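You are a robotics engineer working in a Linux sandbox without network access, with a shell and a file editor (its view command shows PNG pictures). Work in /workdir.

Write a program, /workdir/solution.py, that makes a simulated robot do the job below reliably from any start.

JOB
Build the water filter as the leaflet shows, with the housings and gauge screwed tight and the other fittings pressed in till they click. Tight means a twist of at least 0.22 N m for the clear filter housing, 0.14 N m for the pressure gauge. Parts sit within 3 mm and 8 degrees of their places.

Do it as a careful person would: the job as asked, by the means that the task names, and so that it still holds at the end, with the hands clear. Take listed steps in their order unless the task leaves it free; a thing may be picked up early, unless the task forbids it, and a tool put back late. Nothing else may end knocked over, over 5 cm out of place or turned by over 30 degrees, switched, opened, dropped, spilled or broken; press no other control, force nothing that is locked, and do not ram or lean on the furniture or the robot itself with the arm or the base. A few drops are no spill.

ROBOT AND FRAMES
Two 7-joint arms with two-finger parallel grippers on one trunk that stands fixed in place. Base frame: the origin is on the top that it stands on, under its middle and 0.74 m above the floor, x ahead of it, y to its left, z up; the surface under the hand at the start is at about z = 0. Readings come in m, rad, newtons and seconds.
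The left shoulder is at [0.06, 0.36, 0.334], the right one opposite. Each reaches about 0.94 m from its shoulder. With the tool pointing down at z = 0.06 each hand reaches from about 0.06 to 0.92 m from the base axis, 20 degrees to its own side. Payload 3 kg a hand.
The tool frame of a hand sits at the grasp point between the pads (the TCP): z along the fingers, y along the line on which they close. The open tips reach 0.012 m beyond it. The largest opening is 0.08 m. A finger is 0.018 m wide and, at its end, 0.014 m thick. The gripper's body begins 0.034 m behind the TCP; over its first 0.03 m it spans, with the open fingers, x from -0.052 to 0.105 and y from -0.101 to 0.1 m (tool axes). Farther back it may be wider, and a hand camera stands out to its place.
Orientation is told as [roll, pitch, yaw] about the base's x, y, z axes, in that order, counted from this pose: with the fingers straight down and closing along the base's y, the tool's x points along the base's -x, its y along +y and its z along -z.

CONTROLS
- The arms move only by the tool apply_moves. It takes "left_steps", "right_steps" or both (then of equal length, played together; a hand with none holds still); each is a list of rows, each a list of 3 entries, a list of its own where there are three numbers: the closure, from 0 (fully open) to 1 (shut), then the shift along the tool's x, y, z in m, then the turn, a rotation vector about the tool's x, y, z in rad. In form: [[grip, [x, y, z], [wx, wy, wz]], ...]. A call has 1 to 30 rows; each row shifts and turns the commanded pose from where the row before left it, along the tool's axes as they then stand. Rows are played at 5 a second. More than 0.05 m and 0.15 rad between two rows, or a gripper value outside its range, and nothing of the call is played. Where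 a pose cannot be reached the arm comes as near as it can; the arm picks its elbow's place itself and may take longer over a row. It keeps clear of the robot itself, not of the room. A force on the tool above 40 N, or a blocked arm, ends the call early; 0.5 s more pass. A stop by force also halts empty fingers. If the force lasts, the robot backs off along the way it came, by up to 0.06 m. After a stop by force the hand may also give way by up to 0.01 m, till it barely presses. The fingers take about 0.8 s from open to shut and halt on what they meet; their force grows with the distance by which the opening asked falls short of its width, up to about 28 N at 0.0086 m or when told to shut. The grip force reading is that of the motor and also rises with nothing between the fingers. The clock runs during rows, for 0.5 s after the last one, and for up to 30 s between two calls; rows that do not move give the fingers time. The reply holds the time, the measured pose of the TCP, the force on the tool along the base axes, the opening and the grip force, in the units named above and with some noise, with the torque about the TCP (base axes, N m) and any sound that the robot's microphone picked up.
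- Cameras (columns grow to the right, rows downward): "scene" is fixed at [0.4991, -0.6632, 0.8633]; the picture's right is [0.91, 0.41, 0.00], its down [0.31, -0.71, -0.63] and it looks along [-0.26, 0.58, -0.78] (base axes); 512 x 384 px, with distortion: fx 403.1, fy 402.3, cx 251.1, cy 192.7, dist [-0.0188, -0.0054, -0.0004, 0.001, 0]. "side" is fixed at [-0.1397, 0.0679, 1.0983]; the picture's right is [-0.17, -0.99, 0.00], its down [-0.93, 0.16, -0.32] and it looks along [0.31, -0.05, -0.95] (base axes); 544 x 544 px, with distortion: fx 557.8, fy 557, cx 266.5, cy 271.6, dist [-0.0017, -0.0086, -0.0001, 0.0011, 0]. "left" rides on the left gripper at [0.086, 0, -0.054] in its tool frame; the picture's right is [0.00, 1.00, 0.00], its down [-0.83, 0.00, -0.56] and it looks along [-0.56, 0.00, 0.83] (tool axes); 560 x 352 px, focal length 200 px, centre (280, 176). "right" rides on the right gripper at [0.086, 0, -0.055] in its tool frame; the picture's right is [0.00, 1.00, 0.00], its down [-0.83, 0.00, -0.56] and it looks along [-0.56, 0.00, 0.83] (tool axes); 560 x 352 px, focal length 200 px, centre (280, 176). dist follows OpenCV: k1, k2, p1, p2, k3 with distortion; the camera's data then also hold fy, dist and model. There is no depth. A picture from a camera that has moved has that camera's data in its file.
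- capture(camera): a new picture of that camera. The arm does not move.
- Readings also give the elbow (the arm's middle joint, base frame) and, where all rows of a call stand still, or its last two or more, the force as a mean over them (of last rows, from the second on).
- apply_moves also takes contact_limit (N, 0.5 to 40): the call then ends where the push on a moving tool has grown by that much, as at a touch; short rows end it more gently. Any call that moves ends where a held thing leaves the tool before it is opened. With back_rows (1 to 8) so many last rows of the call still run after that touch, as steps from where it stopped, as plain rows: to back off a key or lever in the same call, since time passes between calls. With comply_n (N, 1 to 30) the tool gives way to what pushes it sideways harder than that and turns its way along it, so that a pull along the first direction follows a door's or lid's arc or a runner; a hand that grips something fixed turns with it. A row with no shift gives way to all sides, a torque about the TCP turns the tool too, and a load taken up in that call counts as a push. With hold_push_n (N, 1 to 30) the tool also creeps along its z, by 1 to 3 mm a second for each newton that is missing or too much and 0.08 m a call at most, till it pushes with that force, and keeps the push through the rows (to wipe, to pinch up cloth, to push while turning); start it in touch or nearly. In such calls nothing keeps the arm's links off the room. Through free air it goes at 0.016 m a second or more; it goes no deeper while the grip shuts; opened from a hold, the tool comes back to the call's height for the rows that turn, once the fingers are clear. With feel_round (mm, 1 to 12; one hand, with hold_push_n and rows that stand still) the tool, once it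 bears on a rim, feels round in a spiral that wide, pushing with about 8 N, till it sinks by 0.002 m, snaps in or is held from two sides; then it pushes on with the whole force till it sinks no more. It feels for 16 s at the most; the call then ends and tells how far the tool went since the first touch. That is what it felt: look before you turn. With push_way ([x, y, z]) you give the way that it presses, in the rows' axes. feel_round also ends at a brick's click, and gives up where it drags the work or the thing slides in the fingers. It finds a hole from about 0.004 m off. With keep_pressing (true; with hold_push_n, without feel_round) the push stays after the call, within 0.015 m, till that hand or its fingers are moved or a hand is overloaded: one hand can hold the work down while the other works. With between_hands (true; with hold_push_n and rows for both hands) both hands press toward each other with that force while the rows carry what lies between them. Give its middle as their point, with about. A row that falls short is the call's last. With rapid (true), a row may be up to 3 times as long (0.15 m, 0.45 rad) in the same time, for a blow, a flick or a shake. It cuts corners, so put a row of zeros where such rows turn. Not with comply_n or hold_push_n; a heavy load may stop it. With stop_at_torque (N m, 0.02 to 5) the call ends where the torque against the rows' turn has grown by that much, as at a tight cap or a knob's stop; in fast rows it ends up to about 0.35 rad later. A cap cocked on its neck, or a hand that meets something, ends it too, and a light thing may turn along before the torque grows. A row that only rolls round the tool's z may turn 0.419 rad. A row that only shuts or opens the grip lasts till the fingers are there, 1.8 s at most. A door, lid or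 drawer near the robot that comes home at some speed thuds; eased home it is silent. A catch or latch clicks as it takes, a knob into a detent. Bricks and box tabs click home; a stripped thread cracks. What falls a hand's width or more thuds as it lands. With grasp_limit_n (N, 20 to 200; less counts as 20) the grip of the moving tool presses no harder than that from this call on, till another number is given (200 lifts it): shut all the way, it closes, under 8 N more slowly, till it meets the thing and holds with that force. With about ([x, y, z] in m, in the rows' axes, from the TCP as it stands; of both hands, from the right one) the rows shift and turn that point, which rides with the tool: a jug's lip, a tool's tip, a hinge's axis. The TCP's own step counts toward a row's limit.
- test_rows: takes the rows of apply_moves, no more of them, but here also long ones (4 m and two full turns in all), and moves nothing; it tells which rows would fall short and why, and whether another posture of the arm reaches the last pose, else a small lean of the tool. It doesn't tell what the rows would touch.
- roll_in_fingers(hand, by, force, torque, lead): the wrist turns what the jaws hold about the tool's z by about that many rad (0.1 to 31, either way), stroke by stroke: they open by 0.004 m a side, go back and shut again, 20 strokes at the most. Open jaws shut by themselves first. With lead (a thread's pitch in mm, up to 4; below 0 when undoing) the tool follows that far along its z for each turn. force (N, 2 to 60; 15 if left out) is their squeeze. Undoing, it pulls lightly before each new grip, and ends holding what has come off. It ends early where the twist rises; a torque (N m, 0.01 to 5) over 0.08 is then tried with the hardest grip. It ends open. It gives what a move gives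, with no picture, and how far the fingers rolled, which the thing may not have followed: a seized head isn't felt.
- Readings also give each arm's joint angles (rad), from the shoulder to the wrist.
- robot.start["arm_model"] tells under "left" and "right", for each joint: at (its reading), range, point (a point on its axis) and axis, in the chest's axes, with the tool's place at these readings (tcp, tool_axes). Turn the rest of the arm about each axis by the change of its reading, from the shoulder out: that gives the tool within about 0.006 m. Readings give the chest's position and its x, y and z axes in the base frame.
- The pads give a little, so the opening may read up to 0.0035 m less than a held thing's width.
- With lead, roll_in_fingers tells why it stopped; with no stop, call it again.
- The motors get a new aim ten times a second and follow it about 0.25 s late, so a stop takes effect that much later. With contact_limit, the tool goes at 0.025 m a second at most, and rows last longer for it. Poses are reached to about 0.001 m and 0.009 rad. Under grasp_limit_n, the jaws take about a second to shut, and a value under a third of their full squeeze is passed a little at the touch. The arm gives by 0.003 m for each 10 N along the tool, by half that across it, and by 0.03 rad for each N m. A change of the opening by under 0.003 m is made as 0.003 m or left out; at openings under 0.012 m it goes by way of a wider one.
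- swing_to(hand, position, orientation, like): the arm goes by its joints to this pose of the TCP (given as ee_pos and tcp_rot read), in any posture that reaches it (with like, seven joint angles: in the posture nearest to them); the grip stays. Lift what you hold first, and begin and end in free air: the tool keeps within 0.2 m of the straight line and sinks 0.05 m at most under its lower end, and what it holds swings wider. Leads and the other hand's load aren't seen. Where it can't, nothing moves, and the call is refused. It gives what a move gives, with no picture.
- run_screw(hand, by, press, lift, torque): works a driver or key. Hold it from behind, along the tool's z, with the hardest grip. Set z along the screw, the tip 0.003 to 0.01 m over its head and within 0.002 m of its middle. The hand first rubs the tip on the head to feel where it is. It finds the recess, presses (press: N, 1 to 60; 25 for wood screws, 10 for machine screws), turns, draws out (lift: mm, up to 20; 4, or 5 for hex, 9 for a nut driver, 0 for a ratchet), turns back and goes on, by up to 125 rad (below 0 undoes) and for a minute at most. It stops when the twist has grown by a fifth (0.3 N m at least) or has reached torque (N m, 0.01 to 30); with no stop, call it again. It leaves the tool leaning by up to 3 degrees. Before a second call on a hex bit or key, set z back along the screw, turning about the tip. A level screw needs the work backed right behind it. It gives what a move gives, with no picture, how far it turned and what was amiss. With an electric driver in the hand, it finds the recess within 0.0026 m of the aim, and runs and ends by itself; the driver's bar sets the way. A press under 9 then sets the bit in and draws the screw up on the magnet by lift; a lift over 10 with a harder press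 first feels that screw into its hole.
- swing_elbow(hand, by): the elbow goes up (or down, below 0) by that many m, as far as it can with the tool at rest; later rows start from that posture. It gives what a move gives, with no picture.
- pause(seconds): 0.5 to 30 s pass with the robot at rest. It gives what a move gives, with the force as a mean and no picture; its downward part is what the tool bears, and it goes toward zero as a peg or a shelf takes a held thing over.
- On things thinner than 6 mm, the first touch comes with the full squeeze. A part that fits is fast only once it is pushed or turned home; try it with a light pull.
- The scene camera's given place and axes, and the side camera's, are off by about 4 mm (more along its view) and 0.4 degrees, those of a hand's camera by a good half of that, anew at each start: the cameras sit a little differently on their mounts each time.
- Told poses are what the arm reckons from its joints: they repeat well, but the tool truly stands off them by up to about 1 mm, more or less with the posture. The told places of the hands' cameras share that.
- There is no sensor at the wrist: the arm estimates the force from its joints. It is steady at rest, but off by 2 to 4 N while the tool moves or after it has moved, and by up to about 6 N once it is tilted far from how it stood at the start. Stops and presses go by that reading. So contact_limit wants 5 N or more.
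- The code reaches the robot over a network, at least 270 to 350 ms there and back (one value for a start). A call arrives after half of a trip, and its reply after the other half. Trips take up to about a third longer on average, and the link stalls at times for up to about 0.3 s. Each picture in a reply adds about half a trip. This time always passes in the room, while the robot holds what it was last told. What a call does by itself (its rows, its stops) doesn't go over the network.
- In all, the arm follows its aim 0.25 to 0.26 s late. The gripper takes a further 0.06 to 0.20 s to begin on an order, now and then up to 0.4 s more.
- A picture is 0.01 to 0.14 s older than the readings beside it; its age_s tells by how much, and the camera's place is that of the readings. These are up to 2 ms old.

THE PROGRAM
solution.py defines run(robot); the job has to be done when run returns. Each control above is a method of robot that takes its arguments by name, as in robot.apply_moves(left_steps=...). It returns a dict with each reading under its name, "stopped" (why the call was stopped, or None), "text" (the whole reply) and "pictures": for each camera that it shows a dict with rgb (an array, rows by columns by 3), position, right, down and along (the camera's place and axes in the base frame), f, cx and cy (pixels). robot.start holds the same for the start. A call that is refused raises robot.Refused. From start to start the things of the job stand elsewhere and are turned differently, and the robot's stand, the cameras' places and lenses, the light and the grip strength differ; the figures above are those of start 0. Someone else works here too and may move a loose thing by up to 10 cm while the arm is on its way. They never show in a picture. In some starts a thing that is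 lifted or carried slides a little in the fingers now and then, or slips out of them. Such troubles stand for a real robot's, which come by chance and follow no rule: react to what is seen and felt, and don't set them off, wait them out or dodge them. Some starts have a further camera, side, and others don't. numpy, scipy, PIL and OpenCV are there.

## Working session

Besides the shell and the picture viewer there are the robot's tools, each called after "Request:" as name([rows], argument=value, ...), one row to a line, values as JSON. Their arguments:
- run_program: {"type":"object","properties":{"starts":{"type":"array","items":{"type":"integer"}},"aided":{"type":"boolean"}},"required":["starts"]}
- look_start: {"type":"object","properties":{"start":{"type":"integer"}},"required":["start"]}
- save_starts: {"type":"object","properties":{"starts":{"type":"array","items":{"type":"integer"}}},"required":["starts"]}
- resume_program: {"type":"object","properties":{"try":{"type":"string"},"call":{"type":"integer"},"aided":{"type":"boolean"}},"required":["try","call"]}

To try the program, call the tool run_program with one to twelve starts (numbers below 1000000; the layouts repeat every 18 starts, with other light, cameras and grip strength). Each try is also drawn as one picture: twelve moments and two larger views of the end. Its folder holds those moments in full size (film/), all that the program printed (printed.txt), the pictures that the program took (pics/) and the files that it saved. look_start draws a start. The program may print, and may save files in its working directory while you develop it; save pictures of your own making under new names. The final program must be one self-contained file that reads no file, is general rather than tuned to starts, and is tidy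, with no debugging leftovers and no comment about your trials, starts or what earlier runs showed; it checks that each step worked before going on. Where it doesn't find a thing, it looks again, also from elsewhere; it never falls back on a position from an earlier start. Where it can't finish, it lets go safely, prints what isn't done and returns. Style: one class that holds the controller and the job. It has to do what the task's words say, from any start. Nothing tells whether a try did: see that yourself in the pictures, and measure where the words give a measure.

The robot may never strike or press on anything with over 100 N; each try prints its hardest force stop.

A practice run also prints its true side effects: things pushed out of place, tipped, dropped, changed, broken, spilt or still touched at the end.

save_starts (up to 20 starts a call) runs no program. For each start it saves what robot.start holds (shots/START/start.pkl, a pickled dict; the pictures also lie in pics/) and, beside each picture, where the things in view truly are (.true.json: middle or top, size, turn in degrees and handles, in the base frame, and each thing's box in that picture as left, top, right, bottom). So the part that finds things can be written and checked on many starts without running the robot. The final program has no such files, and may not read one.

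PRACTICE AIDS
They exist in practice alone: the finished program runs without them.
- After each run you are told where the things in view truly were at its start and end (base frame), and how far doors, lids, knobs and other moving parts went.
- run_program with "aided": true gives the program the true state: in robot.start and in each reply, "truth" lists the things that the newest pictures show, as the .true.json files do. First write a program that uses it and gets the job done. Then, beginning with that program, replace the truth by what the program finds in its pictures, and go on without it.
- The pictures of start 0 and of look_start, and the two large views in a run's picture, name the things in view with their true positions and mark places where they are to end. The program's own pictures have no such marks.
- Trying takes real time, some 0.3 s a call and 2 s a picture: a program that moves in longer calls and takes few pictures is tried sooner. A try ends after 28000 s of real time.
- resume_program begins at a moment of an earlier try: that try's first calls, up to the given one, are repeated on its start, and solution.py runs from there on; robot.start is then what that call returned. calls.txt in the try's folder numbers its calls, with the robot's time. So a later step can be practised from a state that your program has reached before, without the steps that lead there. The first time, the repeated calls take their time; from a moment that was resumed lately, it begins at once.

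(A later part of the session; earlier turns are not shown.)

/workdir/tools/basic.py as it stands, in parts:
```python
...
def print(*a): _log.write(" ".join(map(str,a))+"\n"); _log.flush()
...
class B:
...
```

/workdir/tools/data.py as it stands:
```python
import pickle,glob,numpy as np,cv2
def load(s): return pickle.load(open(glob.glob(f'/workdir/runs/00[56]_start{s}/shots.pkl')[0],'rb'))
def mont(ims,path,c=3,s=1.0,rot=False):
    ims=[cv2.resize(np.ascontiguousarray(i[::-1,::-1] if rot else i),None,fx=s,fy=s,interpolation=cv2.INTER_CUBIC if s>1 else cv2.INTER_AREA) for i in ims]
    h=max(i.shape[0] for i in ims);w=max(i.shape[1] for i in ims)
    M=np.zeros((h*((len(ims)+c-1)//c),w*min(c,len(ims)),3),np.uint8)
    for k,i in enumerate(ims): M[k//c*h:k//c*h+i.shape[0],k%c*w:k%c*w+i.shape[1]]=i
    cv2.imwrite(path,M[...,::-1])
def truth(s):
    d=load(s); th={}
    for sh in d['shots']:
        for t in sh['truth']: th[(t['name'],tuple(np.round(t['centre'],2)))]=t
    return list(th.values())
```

View /workdir/view/a.png

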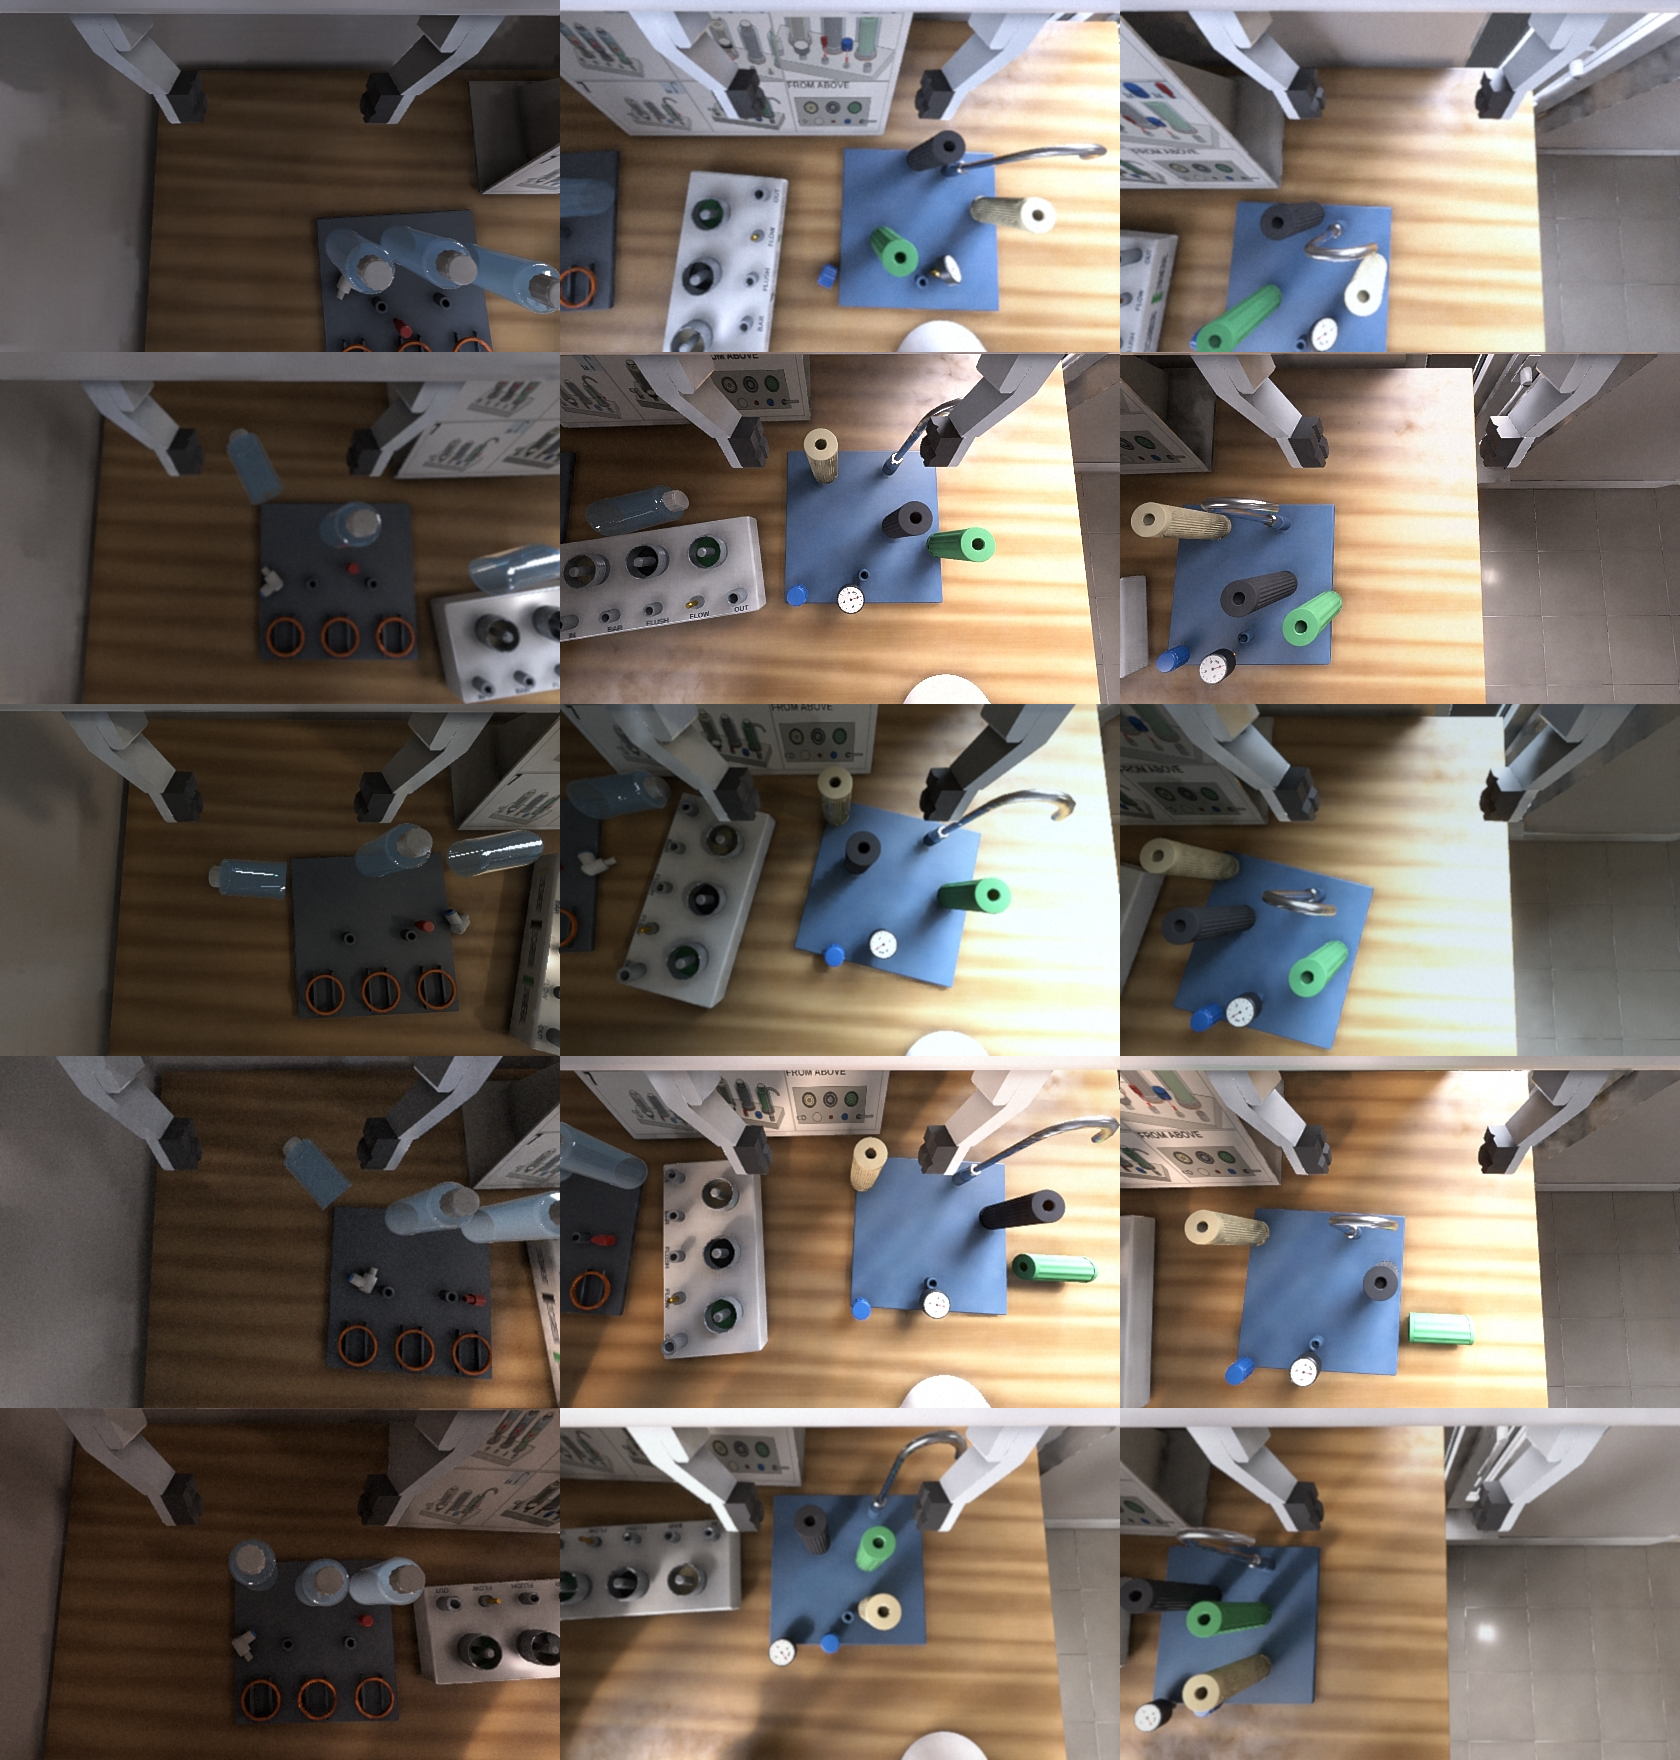

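```bash
cd /workdir; mkdir -p src; cat > src/10_geometry.py <<'E'
import math
from types import SimpleNamespace as Record

import cv2
import numpy as np
from scipy.spatial.transform import Rotation

MM = 0.001
DEG = math.pi / 180
X, Y, Z = np.eye(3)
DOWN = np.diag([-1.0, 1.0, -1.0])


# ------------------------------------------------------------------ poses

def unit(v):
    return np.asarray(v, float) / (np.linalg.norm(v) + 1e-12)


def length(v):
    return float(np.linalg.norm(v))


def wrap(angle):
    return (angle + math.pi) % (2 * math.pi) - math.pi


def turn(vector):
    """The rotation matrix of a rotation vector."""
    return cv2.Rodrigues(np.asarray(vector, float))[0]


def turn_vector(matrix):
    return Rotation.from_matrix(matrix[:3, :3]).as_rotvec()


def turn_onto(a, b):
    """The shortest rotation that takes direction a to direction b."""
    axis = np.cross(a, b)
    if length(axis) < 1e-9:
        axis = 1e-9 * np.cross(a, Y if abs(a[1]) < 0.9 else X)
    return turn(unit(axis) * math.atan2(length(axis), np.dot(a, b)))


def angle_between(a, b):
    return math.atan2(length(np.cross(a, b)), np.dot(a, b))


def level(azimuth):
    return np.array([math.cos(azimuth), math.sin(azimuth), 0.0])


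def azimuth_of(v):
    return math.atan2(v[1], v[0])


def frame(place=(0, 0, 0), axes=np.eye(3)):
    pose = np.eye(4)
    pose[:3, :3], pose[:3, 3] = axes, place
    return pose


def inverse(pose):
    return frame(-pose[:3, 3] @ pose[:3, :3], pose[:3, :3].T)


def carry(pose, points):
    """Points given in a frame, told in the frame's parent."""
    return np.asarray(points) @ pose[:3, :3].T + pose[:3, 3]


def local(pose, points):
    return (np.asarray(points) - pose[:3, 3]) @ pose[:3, :3]


def shifted(pose, by):
    return frame(pose[:3, 3] + by, pose[:3, :3])


def turned(pose, rotation, about):
    return frame(about + rotation @ (pose[:3, 3] - about), rotation @ pose[:3, :3])


def pose_gap(a, b):
    """Distance and angle between two poses."""
    cosine = (np.sum(a[:3, :3] * b[:3, :3]) - 1) / 2
    return length(a[:3, 3] - b[:3, 3]), math.acos(min(1.0, max(-1.0, cosine)))


def between(a, b, step, angle):
    """Evenly spaced poses from a (left out) to b."""
    shift, spin = b[:3, 3] - a[:3, 3], turn_vector(a[:3, :3].T @ b[:3, :3])
    count = max(1, math.ceil(length(shift) / step - 1e-6), math.ceil(length(spin) / angle - 1e-6))
    return [frame(a[:3, 3] + shift * k / count, a[:3, :3] @ turn(spin * k / count)) for k in range(1, count + 1)]


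# ----------------------------------------------------------------- shapes

def rod(start, end, radius, colour=None, bore=0.0, rims=True):
    """A cylinder or tube, sizes in mm. A single number stands for a point on the z axis."""
    start, end = (np.array(p if np.ndim(p) else (0, 0, p), float) * MM for p in (start, end))
    return Record(pose=frame(start, turn_onto(Z, unit(end - start))), height=length(end - start),
                  radius=radius * MM, bore=bore * MM, colour=colour, rims=rims)


def pipe(points, radius, colour):
    return [rod(a, b, radius, colour, rims=False) for a, b in zip(points, points[1:])]


def block(low, high, colour=None, within=np.eye(4)):
    """A box between two corners, in mm."""
    low, high = np.array(low, float) * MM, np.array(high, float) * MM
    return Record(pose=within @ frame((low + high) / 2), half=np.abs(high - low) / 2, colour=colour)


def make_shape(rods=(), blocks=(), step=3 * MM):
    """A union of rods and blocks, with points every `step` along its sharp edges."""
    def spread(span, least=1):
        count = max(least, int(span / step + 0.37))
        return (np.arange(count)[:, None] + 0.5) / count

    points, tangents, side_rod, side_height = [np.zeros((0, 3))], [np.zeros((0, 3))], [], []
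    for index, r in enumerate(rods):
        for radius in (r.radius, r.bore) if r.rims else ():
            for height in (0, r.height) if radius else ():
                angles = 2 * math.pi * spread(2 * math.pi * radius, 12)
                points.append(carry(r.pose, radius * (np.cos(angles) * X + np.sin(angles) * Y) + height * Z))
                tangents.append((np.cos(angles) * Y - np.sin(angles) * X) @ r.pose[:3, :3].T)
        heights = r.height * spread(r.height)[:, 0]
        side_rod += [index] * len(heights)
        side_height += list(heights)
    for b in blocks:
        for axis in range(3):
            along, first, second = np.roll(np.eye(3), -axis, 0)
            for corner in (first + second, first - second, second - first, -first - second):
                line = ((2 * spread(2 * b.half[axis]) - 1) * along + corner) * b.half
                points.append(carry(b.pose, line))
                tangents.append(np.tile(b.pose[:3, axis], (len(line), 1)))
    shape = Record(rods=list(rods), blocks=list(blocks), points=np.vstack(points), tangents=np.vstack(tangents),
                   side_rod=np.array(side_rod, int), side_height=np.array(side_height),
                   start=np.array([r.pose[:3, 3] for r in rods]).reshape(-1, 3),
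                   axis=np.array([r.pose[:3, 2] for r in rods]).reshape(-1, 3),
                   height=np.array([r.height for r in rods]), radius=np.array([r.radius for r in rods]),
                   bore=np.array([r.bore for r in rods]))
    ends = np.vstack([shape.start, shape.start + shape.axis * shape.height[:, None]])
    pad = np.tile(shape.radius[:, None] * np.sqrt(np.abs(1 - shape.axis ** 2)), (2, 1))
    extent = np.vstack([shape.points, ends - pad, ends + pad])
    shape.middle = (extent.min(0) + extent.max(0)) / 2
    shape.reach = length(extent.max(0) - shape.middle)
    return shape


def cast(shape, eye, rays, shrink=0.0):
    """For each ray and solid: how many ray lengths from the eye it is first met (inf for a miss)."""
    hits = []
    with np.errstate(all="ignore"):
        if shape.rods:
            offset = eye - shape.start
            rise, lead = rays @ shape.axis.T, np.sum(offset * shape.axis, 1)
            a = np.sum(rays ** 2, 1)[:, None] - rise ** 2 + 1e-18
            b = rays @ offset.T - rise * lead
            base = b * b - a * (np.sum(offset ** 2, 1) - lead ** 2)
            outer = np.sqrt(base + a * (shape.radius - shrink) ** 2)
            inner = np.sqrt(base + a * np.where(shape.bore > 0, shape.bore + shrink, 0) ** 2)
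            foot, head = (shrink - lead) / rise, (shape.height - shrink - lead) / rise
            enter = np.maximum((-b - outer) / a, np.minimum(foot, head))
            leave = np.minimum((-b + outer) / a, np.maximum(foot, head))
            enter = np.where(np.abs(enter * a + b) < inner, (inner - b) / a, enter)
            hits.append(np.where((enter < leave) & (leave > 0), enter, np.inf))
        for box in shape.blocks:
            origin, way, half = local(box.pose, eye), rays @ box.pose[:3, :3], box.half - shrink
            near, far = (-half - origin) / way, (half - origin) / way
            enter, leave = np.minimum(near, far).max(1), np.maximum(near, far).min(1)
            hits.append(np.where((enter < leave) & (leave > 0), enter, np.inf)[:, None])
    return np.hstack(hits)


def outline(shape, eye):
    """Points and tangents of a shape's edges and silhouettes from an eye point, and which of them it shows."""
    points, tangents = shape.points, shape.tangents
    if shape.rods:
        offset = eye - shape.start
        offset = offset - shape.axis * np.sum(offset * shape.axis, 1)[:, None]
        distance = np.linalg.norm(offset, axis=1) + 1e-9
        toward = offset / distance[:, None]
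        cosine = np.minimum(1.0, shape.radius / distance)
        front = toward * (shape.radius * cosine * (cosine < 1))[:, None]
        across = np.cross(shape.axis, toward) * (shape.radius * np.sqrt(1 - cosine ** 2))[:, None]
        k = shape.side_rod
        spine = shape.start[k] + shape.axis[k] * shape.side_height[:, None] + front[k]
        points = np.vstack([points, spine + across[k], spine - across[k]])
        tangents = np.vstack([tangents, shape.axis[k], shape.axis[k]])
    return points, tangents, cast(shape, eye, points - eye, 0.15 * MM).min(1) > 1


def clearance(shape, points):
    """Signed distances from points in the shape's frame to it; tubes count as solid."""
    nearest = np.full(len(points), np.inf)
    if shape.rods:
        rise = points @ shape.axis.T - np.sum(shape.start * shape.axis, 1)
        square = np.sum(points ** 2, 1)[:, None] - 2 * points @ shape.start.T + np.sum(shape.start ** 2, 1)
        radial = np.sqrt(np.abs(square - rise ** 2)) - shape.radius
        axial = np.abs(rise - shape.height / 2) - shape.height / 2
        outside = np.hypot(np.maximum(radial, 0), np.maximum(axial, 0))
        nearest = (outside + np.minimum(np.maximum(radial, axial), 0)).min(1)
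    for box in shape.blocks:
        over = np.abs(local(box.pose, points)) - box.half
        outside = np.sqrt(np.sum(np.maximum(over, 0) ** 2, 1))
        nearest = np.minimum(nearest, outside + np.minimum(over.max(1), 0))
    return nearest
E
cat > src/30_vision.py <<'E'


# --------------------------------------------------------- pictures, edges

def camera_pose(view):
    """Where a picture was taken from: the told pose with the camera's found mounting error."""
    return view.told @ view.mount.error


def project(view, points):
    seen = local(camera_pose(view), points)
    return seen[..., :2] / np.maximum(seen[..., 2:], 1e-3) * view.focal + view.centre


def sample(image, pixels):
    pixels = np.asarray(pixels, np.float32)
    grid = pixels.reshape(len(pixels), -1, 2)
    values = cv2.remap(image, grid, None, cv2.INTER_LINEAR, borderMode=cv2.BORDER_CONSTANT)
    return values.reshape(pixels.shape[:-1] + image.shape[2:])


def in_sight(view, points, screens=()):
    """Which points lie in the picture, not behind the fingers or the given (shape, pose) pairs."""
    shown = sample(view.free, project(view, points)) > 0.99
    eye = camera_pose(view)[:3, 3]
    for shape, pose in screens:
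        rays, to_middle = points[shown] - eye, carry(pose, shape.middle) - eye
        along = np.clip(rays @ to_middle / np.sum(rays ** 2, 1), 0, 1)
        if len(rays) and np.linalg.norm(rays * along[:, None] - to_middle, axis=1).min() < shape.reach:
            shown[shown] = cast(shape, local(pose, eye), rays @ pose[:3, :3], 0.5 * MM).min(1) > 0.985
    return shown


def trace(view, shape, pose, screens=()):
    """The shown outline of a shape: its points, their pixels, and the outline's normals in the picture."""
    points, tangents, shown = outline(shape, local(pose, camera_pose(view)[:3, 3]))
    points, tangents = carry(pose, points[shown]), tangents[shown] @ pose[:3, :3].T
    if len(points):
        shown = in_sight(view, points, screens)
        points, tangents = points[shown], tangents[shown]
    pixels = project(view, points)
    run = project(view, points + 1e-4 * tangents) - pixels
    return points, pixels, run[:, ::-1] * (1, -1) / (np.linalg.norm(run, axis=1, keepdims=True) + 1e-12)


def find_edges(view, pixels, normals, spread):
    """Offsets in pixels to the likeliest edge along each normal, and how clear that edge is (0 to 1)."""
    steps = np.arange(-math.ceil(5 * spread) - 3, math.ceil(5 * spread) + 4) * 0.5
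    line = pixels[:, None] + steps[None, :, None] * normals[:, None]
    slope_x, slope_y = sample(view.slope_x, line), sample(view.slope_y, line)
    nx, ny = normals[:, None, :1], normals[:, None, 1:]
    across = np.linalg.norm(slope_x * nx + slope_y * ny, axis=2)
    along = np.linalg.norm(slope_y * nx - slope_x * ny, axis=2)
    before, here, after = across[:, :-2], across[:, 1:-1], across[:, 2:]
    faint = sample(view.faint, pixels)[:, None]
    clear = here ** 2 / (here ** 2 + faint ** 2 + 4 * along[:, 1:-1] ** 2) * ((here >= before) & (here > after))
    best = np.argmax(clear * here ** 0.3 * np.exp(-0.5 * (steps[1:-1] / spread) ** 2), axis=1)
    pick = np.arange(len(pixels)), best
    shift = 0.25 * (before[pick] - after[pick]) / np.minimum(before[pick] - 2 * here[pick] + after[pick], -1e-9)
    return steps[1:-1][best] + np.clip(shift, -0.25, 0.25), clear[pick]


def pixel_rates(view, points, normals):
    """How far outline points move along their normals, in pixels, for each metre that they are shifted."""
    camera = camera_pose(view)
    seen = local(camera, points)
    depth = seen[:, 2:]
    rates = np.hstack([normals, -np.sum(normals * seen[:, :2], 1, keepdims=True) / depth]) * view.focal / depth
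    return rates @ camera[:3, :3].T


def make_view(picture, mount, tool, opening):
    """A hand camera's picture with its slopes and the mask of what the gripper leaves free."""
    axes = Rotation.from_matrix(np.column_stack([picture[k] for k in ("right", "down", "along")])).as_matrix()
    rgb = np.asarray(picture["rgb"], np.float32)
    smooth = cv2.GaussianBlur(rgb, (0, 0), 0.7)
    view = Record(told=frame(picture["position"], axes), mount=mount, tool=tool, opening=opening, rgb=smooth,
                  focal=picture["f"], centre=np.array([picture["cx"], picture["cy"]]) - 0.5, maps={},
                  slope_x=cv2.Scharr(smooth, -1, 1, 0) / 32, slope_y=cv2.Scharr(smooth, -1, 0, 1) / 32)
    grain = np.percentile(np.linalg.norm(view.slope_x, axis=2), 30)
    view.faint = (2.0 * grain + 0.3 + 0.012 * cv2.GaussianBlur(rgb.mean(2), (0, 0), 3)).astype(np.float32)
    free = np.ones(rgb.shape[:2], np.uint8)
    corners = np.array([(a, b, c) for a in (-1, 1) for b in (-1, 1) for c in (-1, 1)])
    for box in finger_blocks(opening) + PALM:
        pixels = project(view, carry(tool @ box.pose, corners * box.half))
        cv2.fillConvexPoly(free, cv2.convexHull(np.clip(pixels, -4000, 4000).astype(np.int32)), 0)
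    free = cv2.erode(free, np.ones((2 * mount.doubt + 1,) * 2, np.uint8))
    free[:3] = free[-3:] = free[:, :3] = free[:, -3:] = 0
    view.free = free.astype(np.float32)
    return view
E
cat > src/20_models.py <<'E'


def finger_blocks(opening):
    half = opening / 2 / MM
    steps = ((9, 0, 14, -9, 12), (10, 6, 21, -19, -9), (11, 10, 27, -35, -19))
    return [block((-w, side * (half + inner), top), (w, side * (half + outer), tip))
            for side in (-1, 1) for w, inner, outer, top, tip in steps]


PALM = [block((-19, -102, -60), (19, 102, -34))]
E
cat > tools/lib.py <<'E'
import glob as _g
for _f in sorted(_g.glob('/workdir/src/[1-5]*.py')): exec(compile(open(_f).read(),_f,'exec'))
from data import *
def tool_of(read,h): return frame(read[h+'_ee_pos'],Rotation.from_euler('xyz',read[h+'_tcp_rot']).as_matrix()@DOWN)
def new_mount(): return Record(error=np.eye(4),doubt=8,white=np.ones(3))
def views_of(shots,mounts=None):
    mounts=mounts or {h:new_mount() for h in ('left','right')}
    out=[]
    for s in shots:
        v=make_view(s['pic'],mounts[s['h']],tool_of(s['read'],s['h']),s['read'][s['h']+'_opening']); v.raw=s['pic']['rgb']; v.h=s['h']; v.truth=s.get('truth'); out.append(v)
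    return out
def draw(view,items,scale=3,box=None,gain=None,col=(255,255,0)):
    P=[trace(view,sh,po)[1] for sh,po in items]
    if box is None:
        A=np.vstack(P)
        if not len(A): return np.zeros((8,8,3),np.uint8)
        box=[max(0,int(A[:,0].min()-8)),max(0,int(A[:,1].min()-8)),int(A[:,0].max()+9),int(A[:,1].max()+9)]
    im=view.raw[box[1]:box[3],box[0]:box[2]].astype(np.float32)
    if scale>50: scale=scale/max(im.shape[:2])
    im=np.clip(im*(gain or 240/np.percentile(im,99.5)),0,255).astype(np.uint8)
    im=cv2.resize(im,None,fx=scale,fy=scale,interpolation=cv2.INTER_CUBIC)
    for p in np.vstack(P) if P else []:
        cv2.circle(im,tuple(np.round(((p-box[:2]+0.5)*scale-0.5)*16).astype(int).tolist()),10,col,-1,cv2.LINE_AA,4)
    return im
E
python3 - <<'E'
import sys; sys.path.insert(0,'tools')
from lib import *
sh=pickle.load(open('runs/004_start4/shots.pkl','rb'))
V=views_of(sh)
# orthographic-ish rectification of the hand pictures on given planes in the right tool frame
def rect(v,T,o,ax,ay,r,s=4):
    xs=np.arange(r[0],r[1],1/s);ys=np.arange(r[2],r[3],1/s)
    P=(np.array(o)+xs[None,:,None]*np.array(ax)+ys[:,None,None]*np.array(ay))*MM
    im=cv2.remap(v.raw,project(v,carry(T,P)).astype(np.float32),None,cv2.INTER_CUBIC)
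    for x in range(r[0],r[1],10):
        for y in range(r[2],r[3],10):
            cv2.circle(im,((x-r[0])*s,(y-r[2])*s),2 if x%50==0 and y%50==0 else 1,(255,0,0) if x==0 or y==0 else (0,255,0),-1)
    return im
ims=[rect(V[0],tool_of(sh[0]['read'],'right'),(0,0,0),X,Z,(-80,120,-220,20)),rect(V[1],tool_of(sh[1]['read'],'right'),(-20,0,0),Y,Z,(-120,120,-220,20)),
rect(V[0],tool_of(sh[0]['read'],'right'),(0,92,0),X,Z,(-80,120,-110,20)),rect(V[2],tool_of(sh[2]['read'],'right'),(-9,0,0),Y,Z,(-60,60,-40,20),8)]
mont(ims,'view/a.png',2)
for s in range(18):
    v=views_of([load(s)['shots'][k] for k in (0,6)])
    print(s,[(np.round((inverse(a.tool)@a.told)[:3,3]*1000,1).tolist(),np.round((inverse(a.tool)@a.told)[:3,2],3).tolist(),a.focal) for a in v])
E
```

```text
0 [([86.4, 0.0, -55.4], [-0.563, -0.002, 0.826], 200.2), ([84.8, 0.3, -54.2], [-0.564, 0.002, 0.826], 200.2)]
1 [([86.9, 0.2, -54.6], [-0.562, -0.001, 0.827], 200.2), ([84.7, -0.7, -55.3], [-0.561, 0.0, 0.828], 200.2)]
2 [([85.3, -0.1, -55.2], [-0.563, -0.005, 0.826], 200.2), ([86.2, 0.2, -53.9], [-0.562, 0.002, 0.827], 200.2)]
3 [([86.3, 0.1, -55.0], [-0.562, -0.002, 0.827], 200.2), ([84.7, 0.4, -55.0], [-0.561, -0.001, 0.828], 200.2)]
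4 [([85.4, 0.9, -55.2], [-0.564, -0.002, 0.826], 200.2), ([86.3, -0.5, -54.1], [-0.563, 0.001, 0.827], 200.2)]
5 [([85.6, 0.2, -54.8], [-0.564, -0.005, 0.826], 200.2), ([85.4, -0.5, -54.5], [-0.562, 0.001, 0.827], 200.2)]
6 [([85.5, 0.2, -55.0], [-0.562, -0.004, 0.827], 200.2), ([86.3, -0.6, -54.2], [-0.563, 0.002, 0.827], 200.2)]
7 [([86.1, 0.8, -54.7], [-0.565, -0.003, 0.825], 200.2), ([85.2, -0.9, -54.6], [-0.563, -0.001, 0.827], 200.2)]
8 [([86.2, -0.0, -54.8], [-0.564, -0.002, 0.826], 200.2), ([85.0, 0.9, -54.7], [-0.561, 0.002, 0.828], 200.2)]
9 [([85.3, 0.6, -55.1], [-0.565, -0.003, 0.825], 200.2), ([86.6, -0.3, -53.9], [-0.564, 0.001, 0.826], 200.2)]
10 [([86.4, 0.2, -55.2], [-0.564, -0.003, 0.826], 200.2), ([85.0, 0.8, -54.6], [-0.563, -0.001, 0.827], 200.2)]
11 [([86.4, 0.1, -53.8], [-0.565, -0.003, 0.825], 200.2), ([85.2, -0.6, -54.7], [-0.564, 0.001, 0.826], 200.2)]
12 [([86.1, 0.7, -54.7], [-0.564, 0.001, 0.826], 200.2), ([85.3, -0.9, -54.9], [-0.564, 0.0, 0.826], 200.2)]
13 [([85.9, 0.1, -54.3], [-0.565, -0.004, 0.825], 200.2), ([86.5, 0.0, -54.4], [-0.562, -0.0, 0.827], 200.2)]
14 [([85.9, 0.8, -55.0], [-0.564, -0.002, 0.826], 200.2), ([85.3, 0.1, -54.7], [-0.563, 0.001, 0.826], 200.2)]
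15 [([86.3, 0.1, -54.3], [-0.562, -0.003, 0.827], 200.2), ([84.9, 0.3, -54.7], [-0.561, 0.001, 0.828], 200.2)]
16 [([85.4, 0.4, -55.4], [-0.562, -0.002, 0.827], 200.2), ([85.3, -0.5, -53.8], [-0.562, 0.001, 0.827], 200.2)]
17 [([85.7, 0.2, -55.2], [-0.564, -0.003, 0.826], 200.2), ([86.8, 0.5, -54.3], [-0.562, -0.001, 0.827], 200.2)]
```

View /workdir/view/a.png

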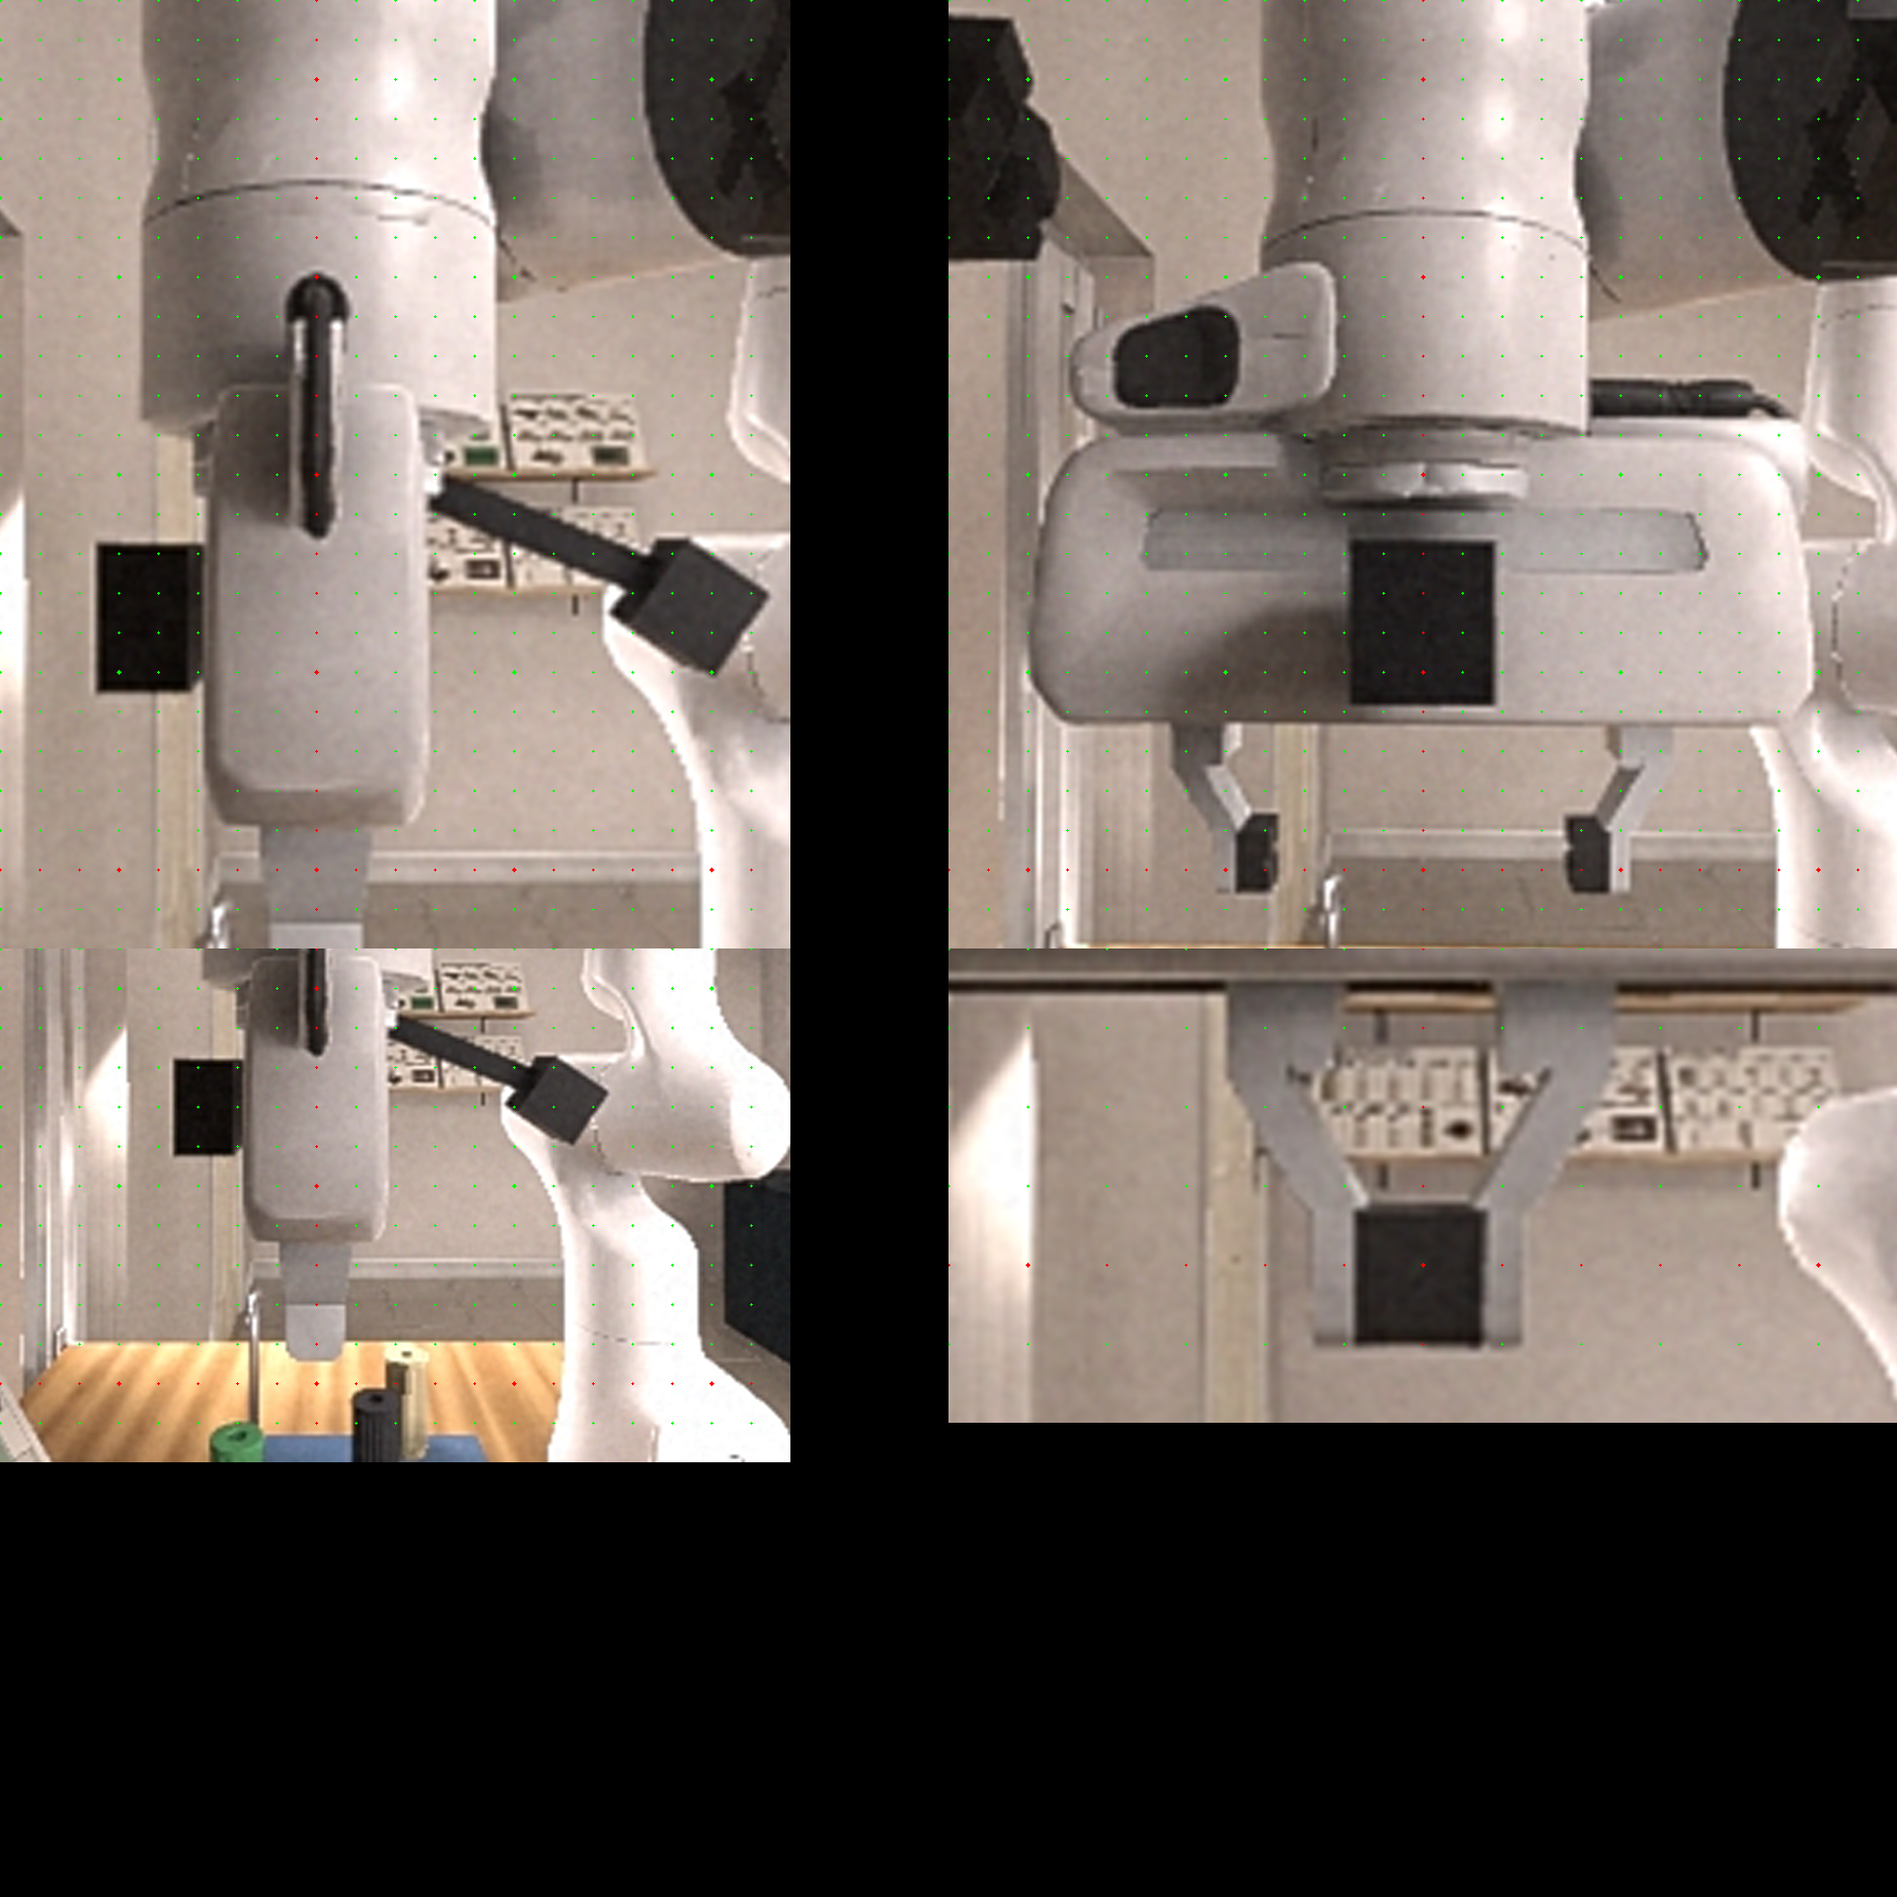

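```bash
cd /workdir
cat > tools/measure.py <<'E'
from lib import *
import scipy.sparse as sp, scipy.sparse.linalg as spl
def measure(build,par,free,obs,spreads,priors,wobble=(0.0005,0.0007),psig=3.0,verbose=True,mount_sig=(0.003,0.005)):
    """obs: list of (view, body) ; body Record(pose,doubt[,shape])."""
    bodies=list({id(b):b for v,b in obs}.values()); views=list({id(v):v for v,b in obs}.values()); mounts=list({id(v.mount):v.mount for v in views}.values())
    idx={}; n=len(free)
    for o in bodies+views+mounts: idx[id(o)]=n; n+=6
    sig=np.concatenate([[psig]*len(free)]+[b.doubt for b in bodies]+[[wobble[0]]*3+[wobble[1]]*3]*len(views)+[[mount_sig[0]]*3+[mount_sig[1]]*3]*len(mounts))
    tot=np.zeros(n)
    for spread in spreads:
        S=build(par); dS=[build({**par,k:par[k]+1e-4}) for k in free]
        H=np.diag(1/sig**2); g=-tot/sig**2; res=[]
        for v,b in obs:
            own=hasattr(b,'shape'); sh=b.shape if own else S
            cam=camera_pose(v); pose=b.pose; eye=local(pose,cam[:3,3])
            P0,Tn,ok=outline(sh,eye); ok&=in_sight(v,carry(pose,P0),getattr(b,'screens',()))
            if ok.sum()<3: continue
            P=carry(pose,P0[ok]); px=project(v,P); run=project(v,P+1e-4*Tn[ok]@pose[:3,:3].T)-px
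            N=run[:,::-1]*(1,-1)/(np.linalg.norm(run,axis=1,keepdims=True)+1e-12)
            off,cl=find_edges(v,px,N,spread); rate=pixel_rates(v,P,N)
            Js=np.zeros((len(P),len(free)))
            if not own:
                for k,d in enumerate(dS):
                    Q=outline(d,eye)[0]
                    if len(Q)==len(P0): Js[:,k]=np.sum((Q-P0)[ok]@pose[:3,:3].T*rate,1)/1e-4
            Jc=-np.hstack([rate@cam[:3,:3],np.cross(P-cam[:3,3],rate)@cam[:3,:3]])
            J=np.hstack([Js,rate,np.cross(P-pose[:3,3],rate),Jc*(0 if getattr(b,'held',0) else 1),Jc])
            w=cl/(1+(off/(0.5*spread))**2)**2/(0.5+spread)**2
            I=np.concatenate([np.arange(len(free))]+[idx[id(o)]+np.arange(6) for o in (b,v,v.mount)])
            H[np.ix_(I,I)]+=J.T@(J*w[:,None]); g[I]+=J.T@(w*off); res.append(np.abs(off[cl>0.5]))
        d=np.linalg.solve(H,g); tot+=d
        for k,name in enumerate(free): par[name]+=d[k]
        for b in bodies: i=idx[id(b)]; b.pose=frame(b.pose[:3,3]+d[i:i+3],turn(d[i+3:i+6])@b.pose[:3,:3])
        for v in views: i=idx[id(v)]; v.told=v.told@frame(d[i:i+3],turn(d[i+3:i+6])); v.wob=tot[i:i+6]
        for m in mounts: i=idx[id(m)]; m.error=m.error@frame(d[i:i+3],turn(d[i+3:i+6]))
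    if verbose:
        C=np.sqrt(np.diag(np.linalg.inv(H)))
        print('median res',np.median(np.concatenate(res)).round(3),' '.join(f'{k}={par[k]:.2f}({C[i]:.2f})' for i,k in enumerate(free)))
def tpose(t): return frame([t['centre'][0],t['centre'][1],t['foot_top_z'][0]],turn(Z*t['yaw']*DEG))
def named(ts,n): return [t for t in ts if n in t['name']]
FLAT=np.array([.01,.01,1e-5,1e-5,1e-5,.05])
E
cat > tools/m_base.py <<'E'
from measure import *
sh=pickle.load(open('/workdir/runs/004_start4/shots.pkl','rb'))
V=views_of(sh)
par=dict(L=145,W=70,H=30,cx=88,cy=26,cr=24,ci=22,ch=44,sr=5.5,sh=58,py=-46,px1=62,px2=124,inr=9,inb=5.3,inh=42,br=7.5,bb=4.3,bh=40,fr=7.5,fb=4.3,fh=40,kr=7.5,kh=36,pr=3,ph=48,outr=9,outb=5.3,outh=50)
def build(p):
    R=Record(**p); r=[]
    for x in (-R.cx,0,R.cx): r+=[rod((x,R.cy,R.H),(x,R.cy,R.ch),R.cr,bore=R.ci),rod((x,R.cy,R.H),(x,R.cy,R.sh),R.sr)]
    for x,a,b,h in ((-R.px2,R.inr,R.inb,R.inh),(-R.px1,R.br,R.bb,R.bh),(0,R.fr,R.fb,R.fh),(R.px1,R.kr,0,R.kh),(R.px1,R.pr,0,R.ph),(R.px2,R.outr,R.outb,R.outh)):
        r.append(rod((x,R.py,R.H),(x,R.py,h),a,bore=b))
    return make_shape(r,[block((-R.L,-R.W,0),(R.L,R.W,R.H))],0.002)
obs=[];B={}
def body(t,key):
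    k=(key,tuple(t['centre']),t['yaw'])
    if k not in B: B[k]=Record(pose=tpose(t),doubt=FLAT)
    return B[k]
for v,s in zip(V,sh):
    if s['tag']=='base': obs.append((v,body(named(s['truth'],'filter base')[0],'c')))
close=list(obs)
for s in (2,4,5,6,7,11,15,17):
    d=load(s); W=views_of(d['shots']); t=named(truth(s),'filter base')[0]
    obs+=[(W[k],body(t,s)) for k in (0,1,2,6,7,8)]
measure(build,par,[],obs,[6,5,4,3,3],None,verbose=False)
measure(build,par,list(par),obs,[3,3,2,2,2,1.5,1.5,1,1,1,.7,.7,.7],None)
mont([draw(v,[(build(par),b.pose)],1700) for v,b in (close[2],close[3])],'/workdir/view/a.png',1,rot=True)
print(np.round(np.std([v.wob for v,b in obs],0)*1000,2))
for m in list({id(v.mount):v.mount for v,b in obs}.values())[:9]: print(np.round(m.error[:3,3]*1000,1),np.round(turn_vector(m.error)/DEG,2))
E
cd tools; time python3 m_base.py
```

```text
median res 0.328 L=145.21(0.12) W=69.97(0.06) H=27.83(0.16) cx=86.37(0.07) cy=24.05(0.03) cr=21.90(0.03) ci=21.94(0.03) ch=46.67(0.15) sr=6.31(0.03) sh=51.90(0.17) py=-44.75(0.06) px1=60.86(0.07) px2=122.36(0.14) inr=9.43(0.07) inb=5.26(0.10) inh=40.91(0.23) br=6.73(0.10) bb=5.10(0.08) bh=39.70(0.25) fr=7.49(0.08) fb=4.95(0.09) fh=39.23(0.23) kr=8.69(0.06) kh=35.15(0.28) pr=3.55(0.10) ph=48.32(0.33) outr=8.69(0.08) outb=5.71(0.19) outh=50.29(0.23)
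[0.19 0.21 0.16 0.12 0.13 0.12]
[1.4 1.  2.1] [-0.01 -0.33  0.41]
[ 1.1 -1.3 -1.6] [-0.07 -0.17 -0.29]
[-1.  -1.4  6.1] [ 0.24 -0.21  0.24]
[-0.  -2.1  5.1] [-0.    0.03  0.08]
[-0.5  0.4  1.4] [-0.19 -0.22  0.  ]
[1.8 0.1 3.4] [-0.24 -0.14 -0.06]
[2.9 0.9 4. ] [-0.1  -0.21 -0.08]
[-0.5 -0.7  3.7] [ 0.17 -0.05  0.18]
[-2.7 -1.6  2.6] [-0.22  0.36  0.22]
real	0m30.395s
user	0m55.835s
sys	0m0.631s
```

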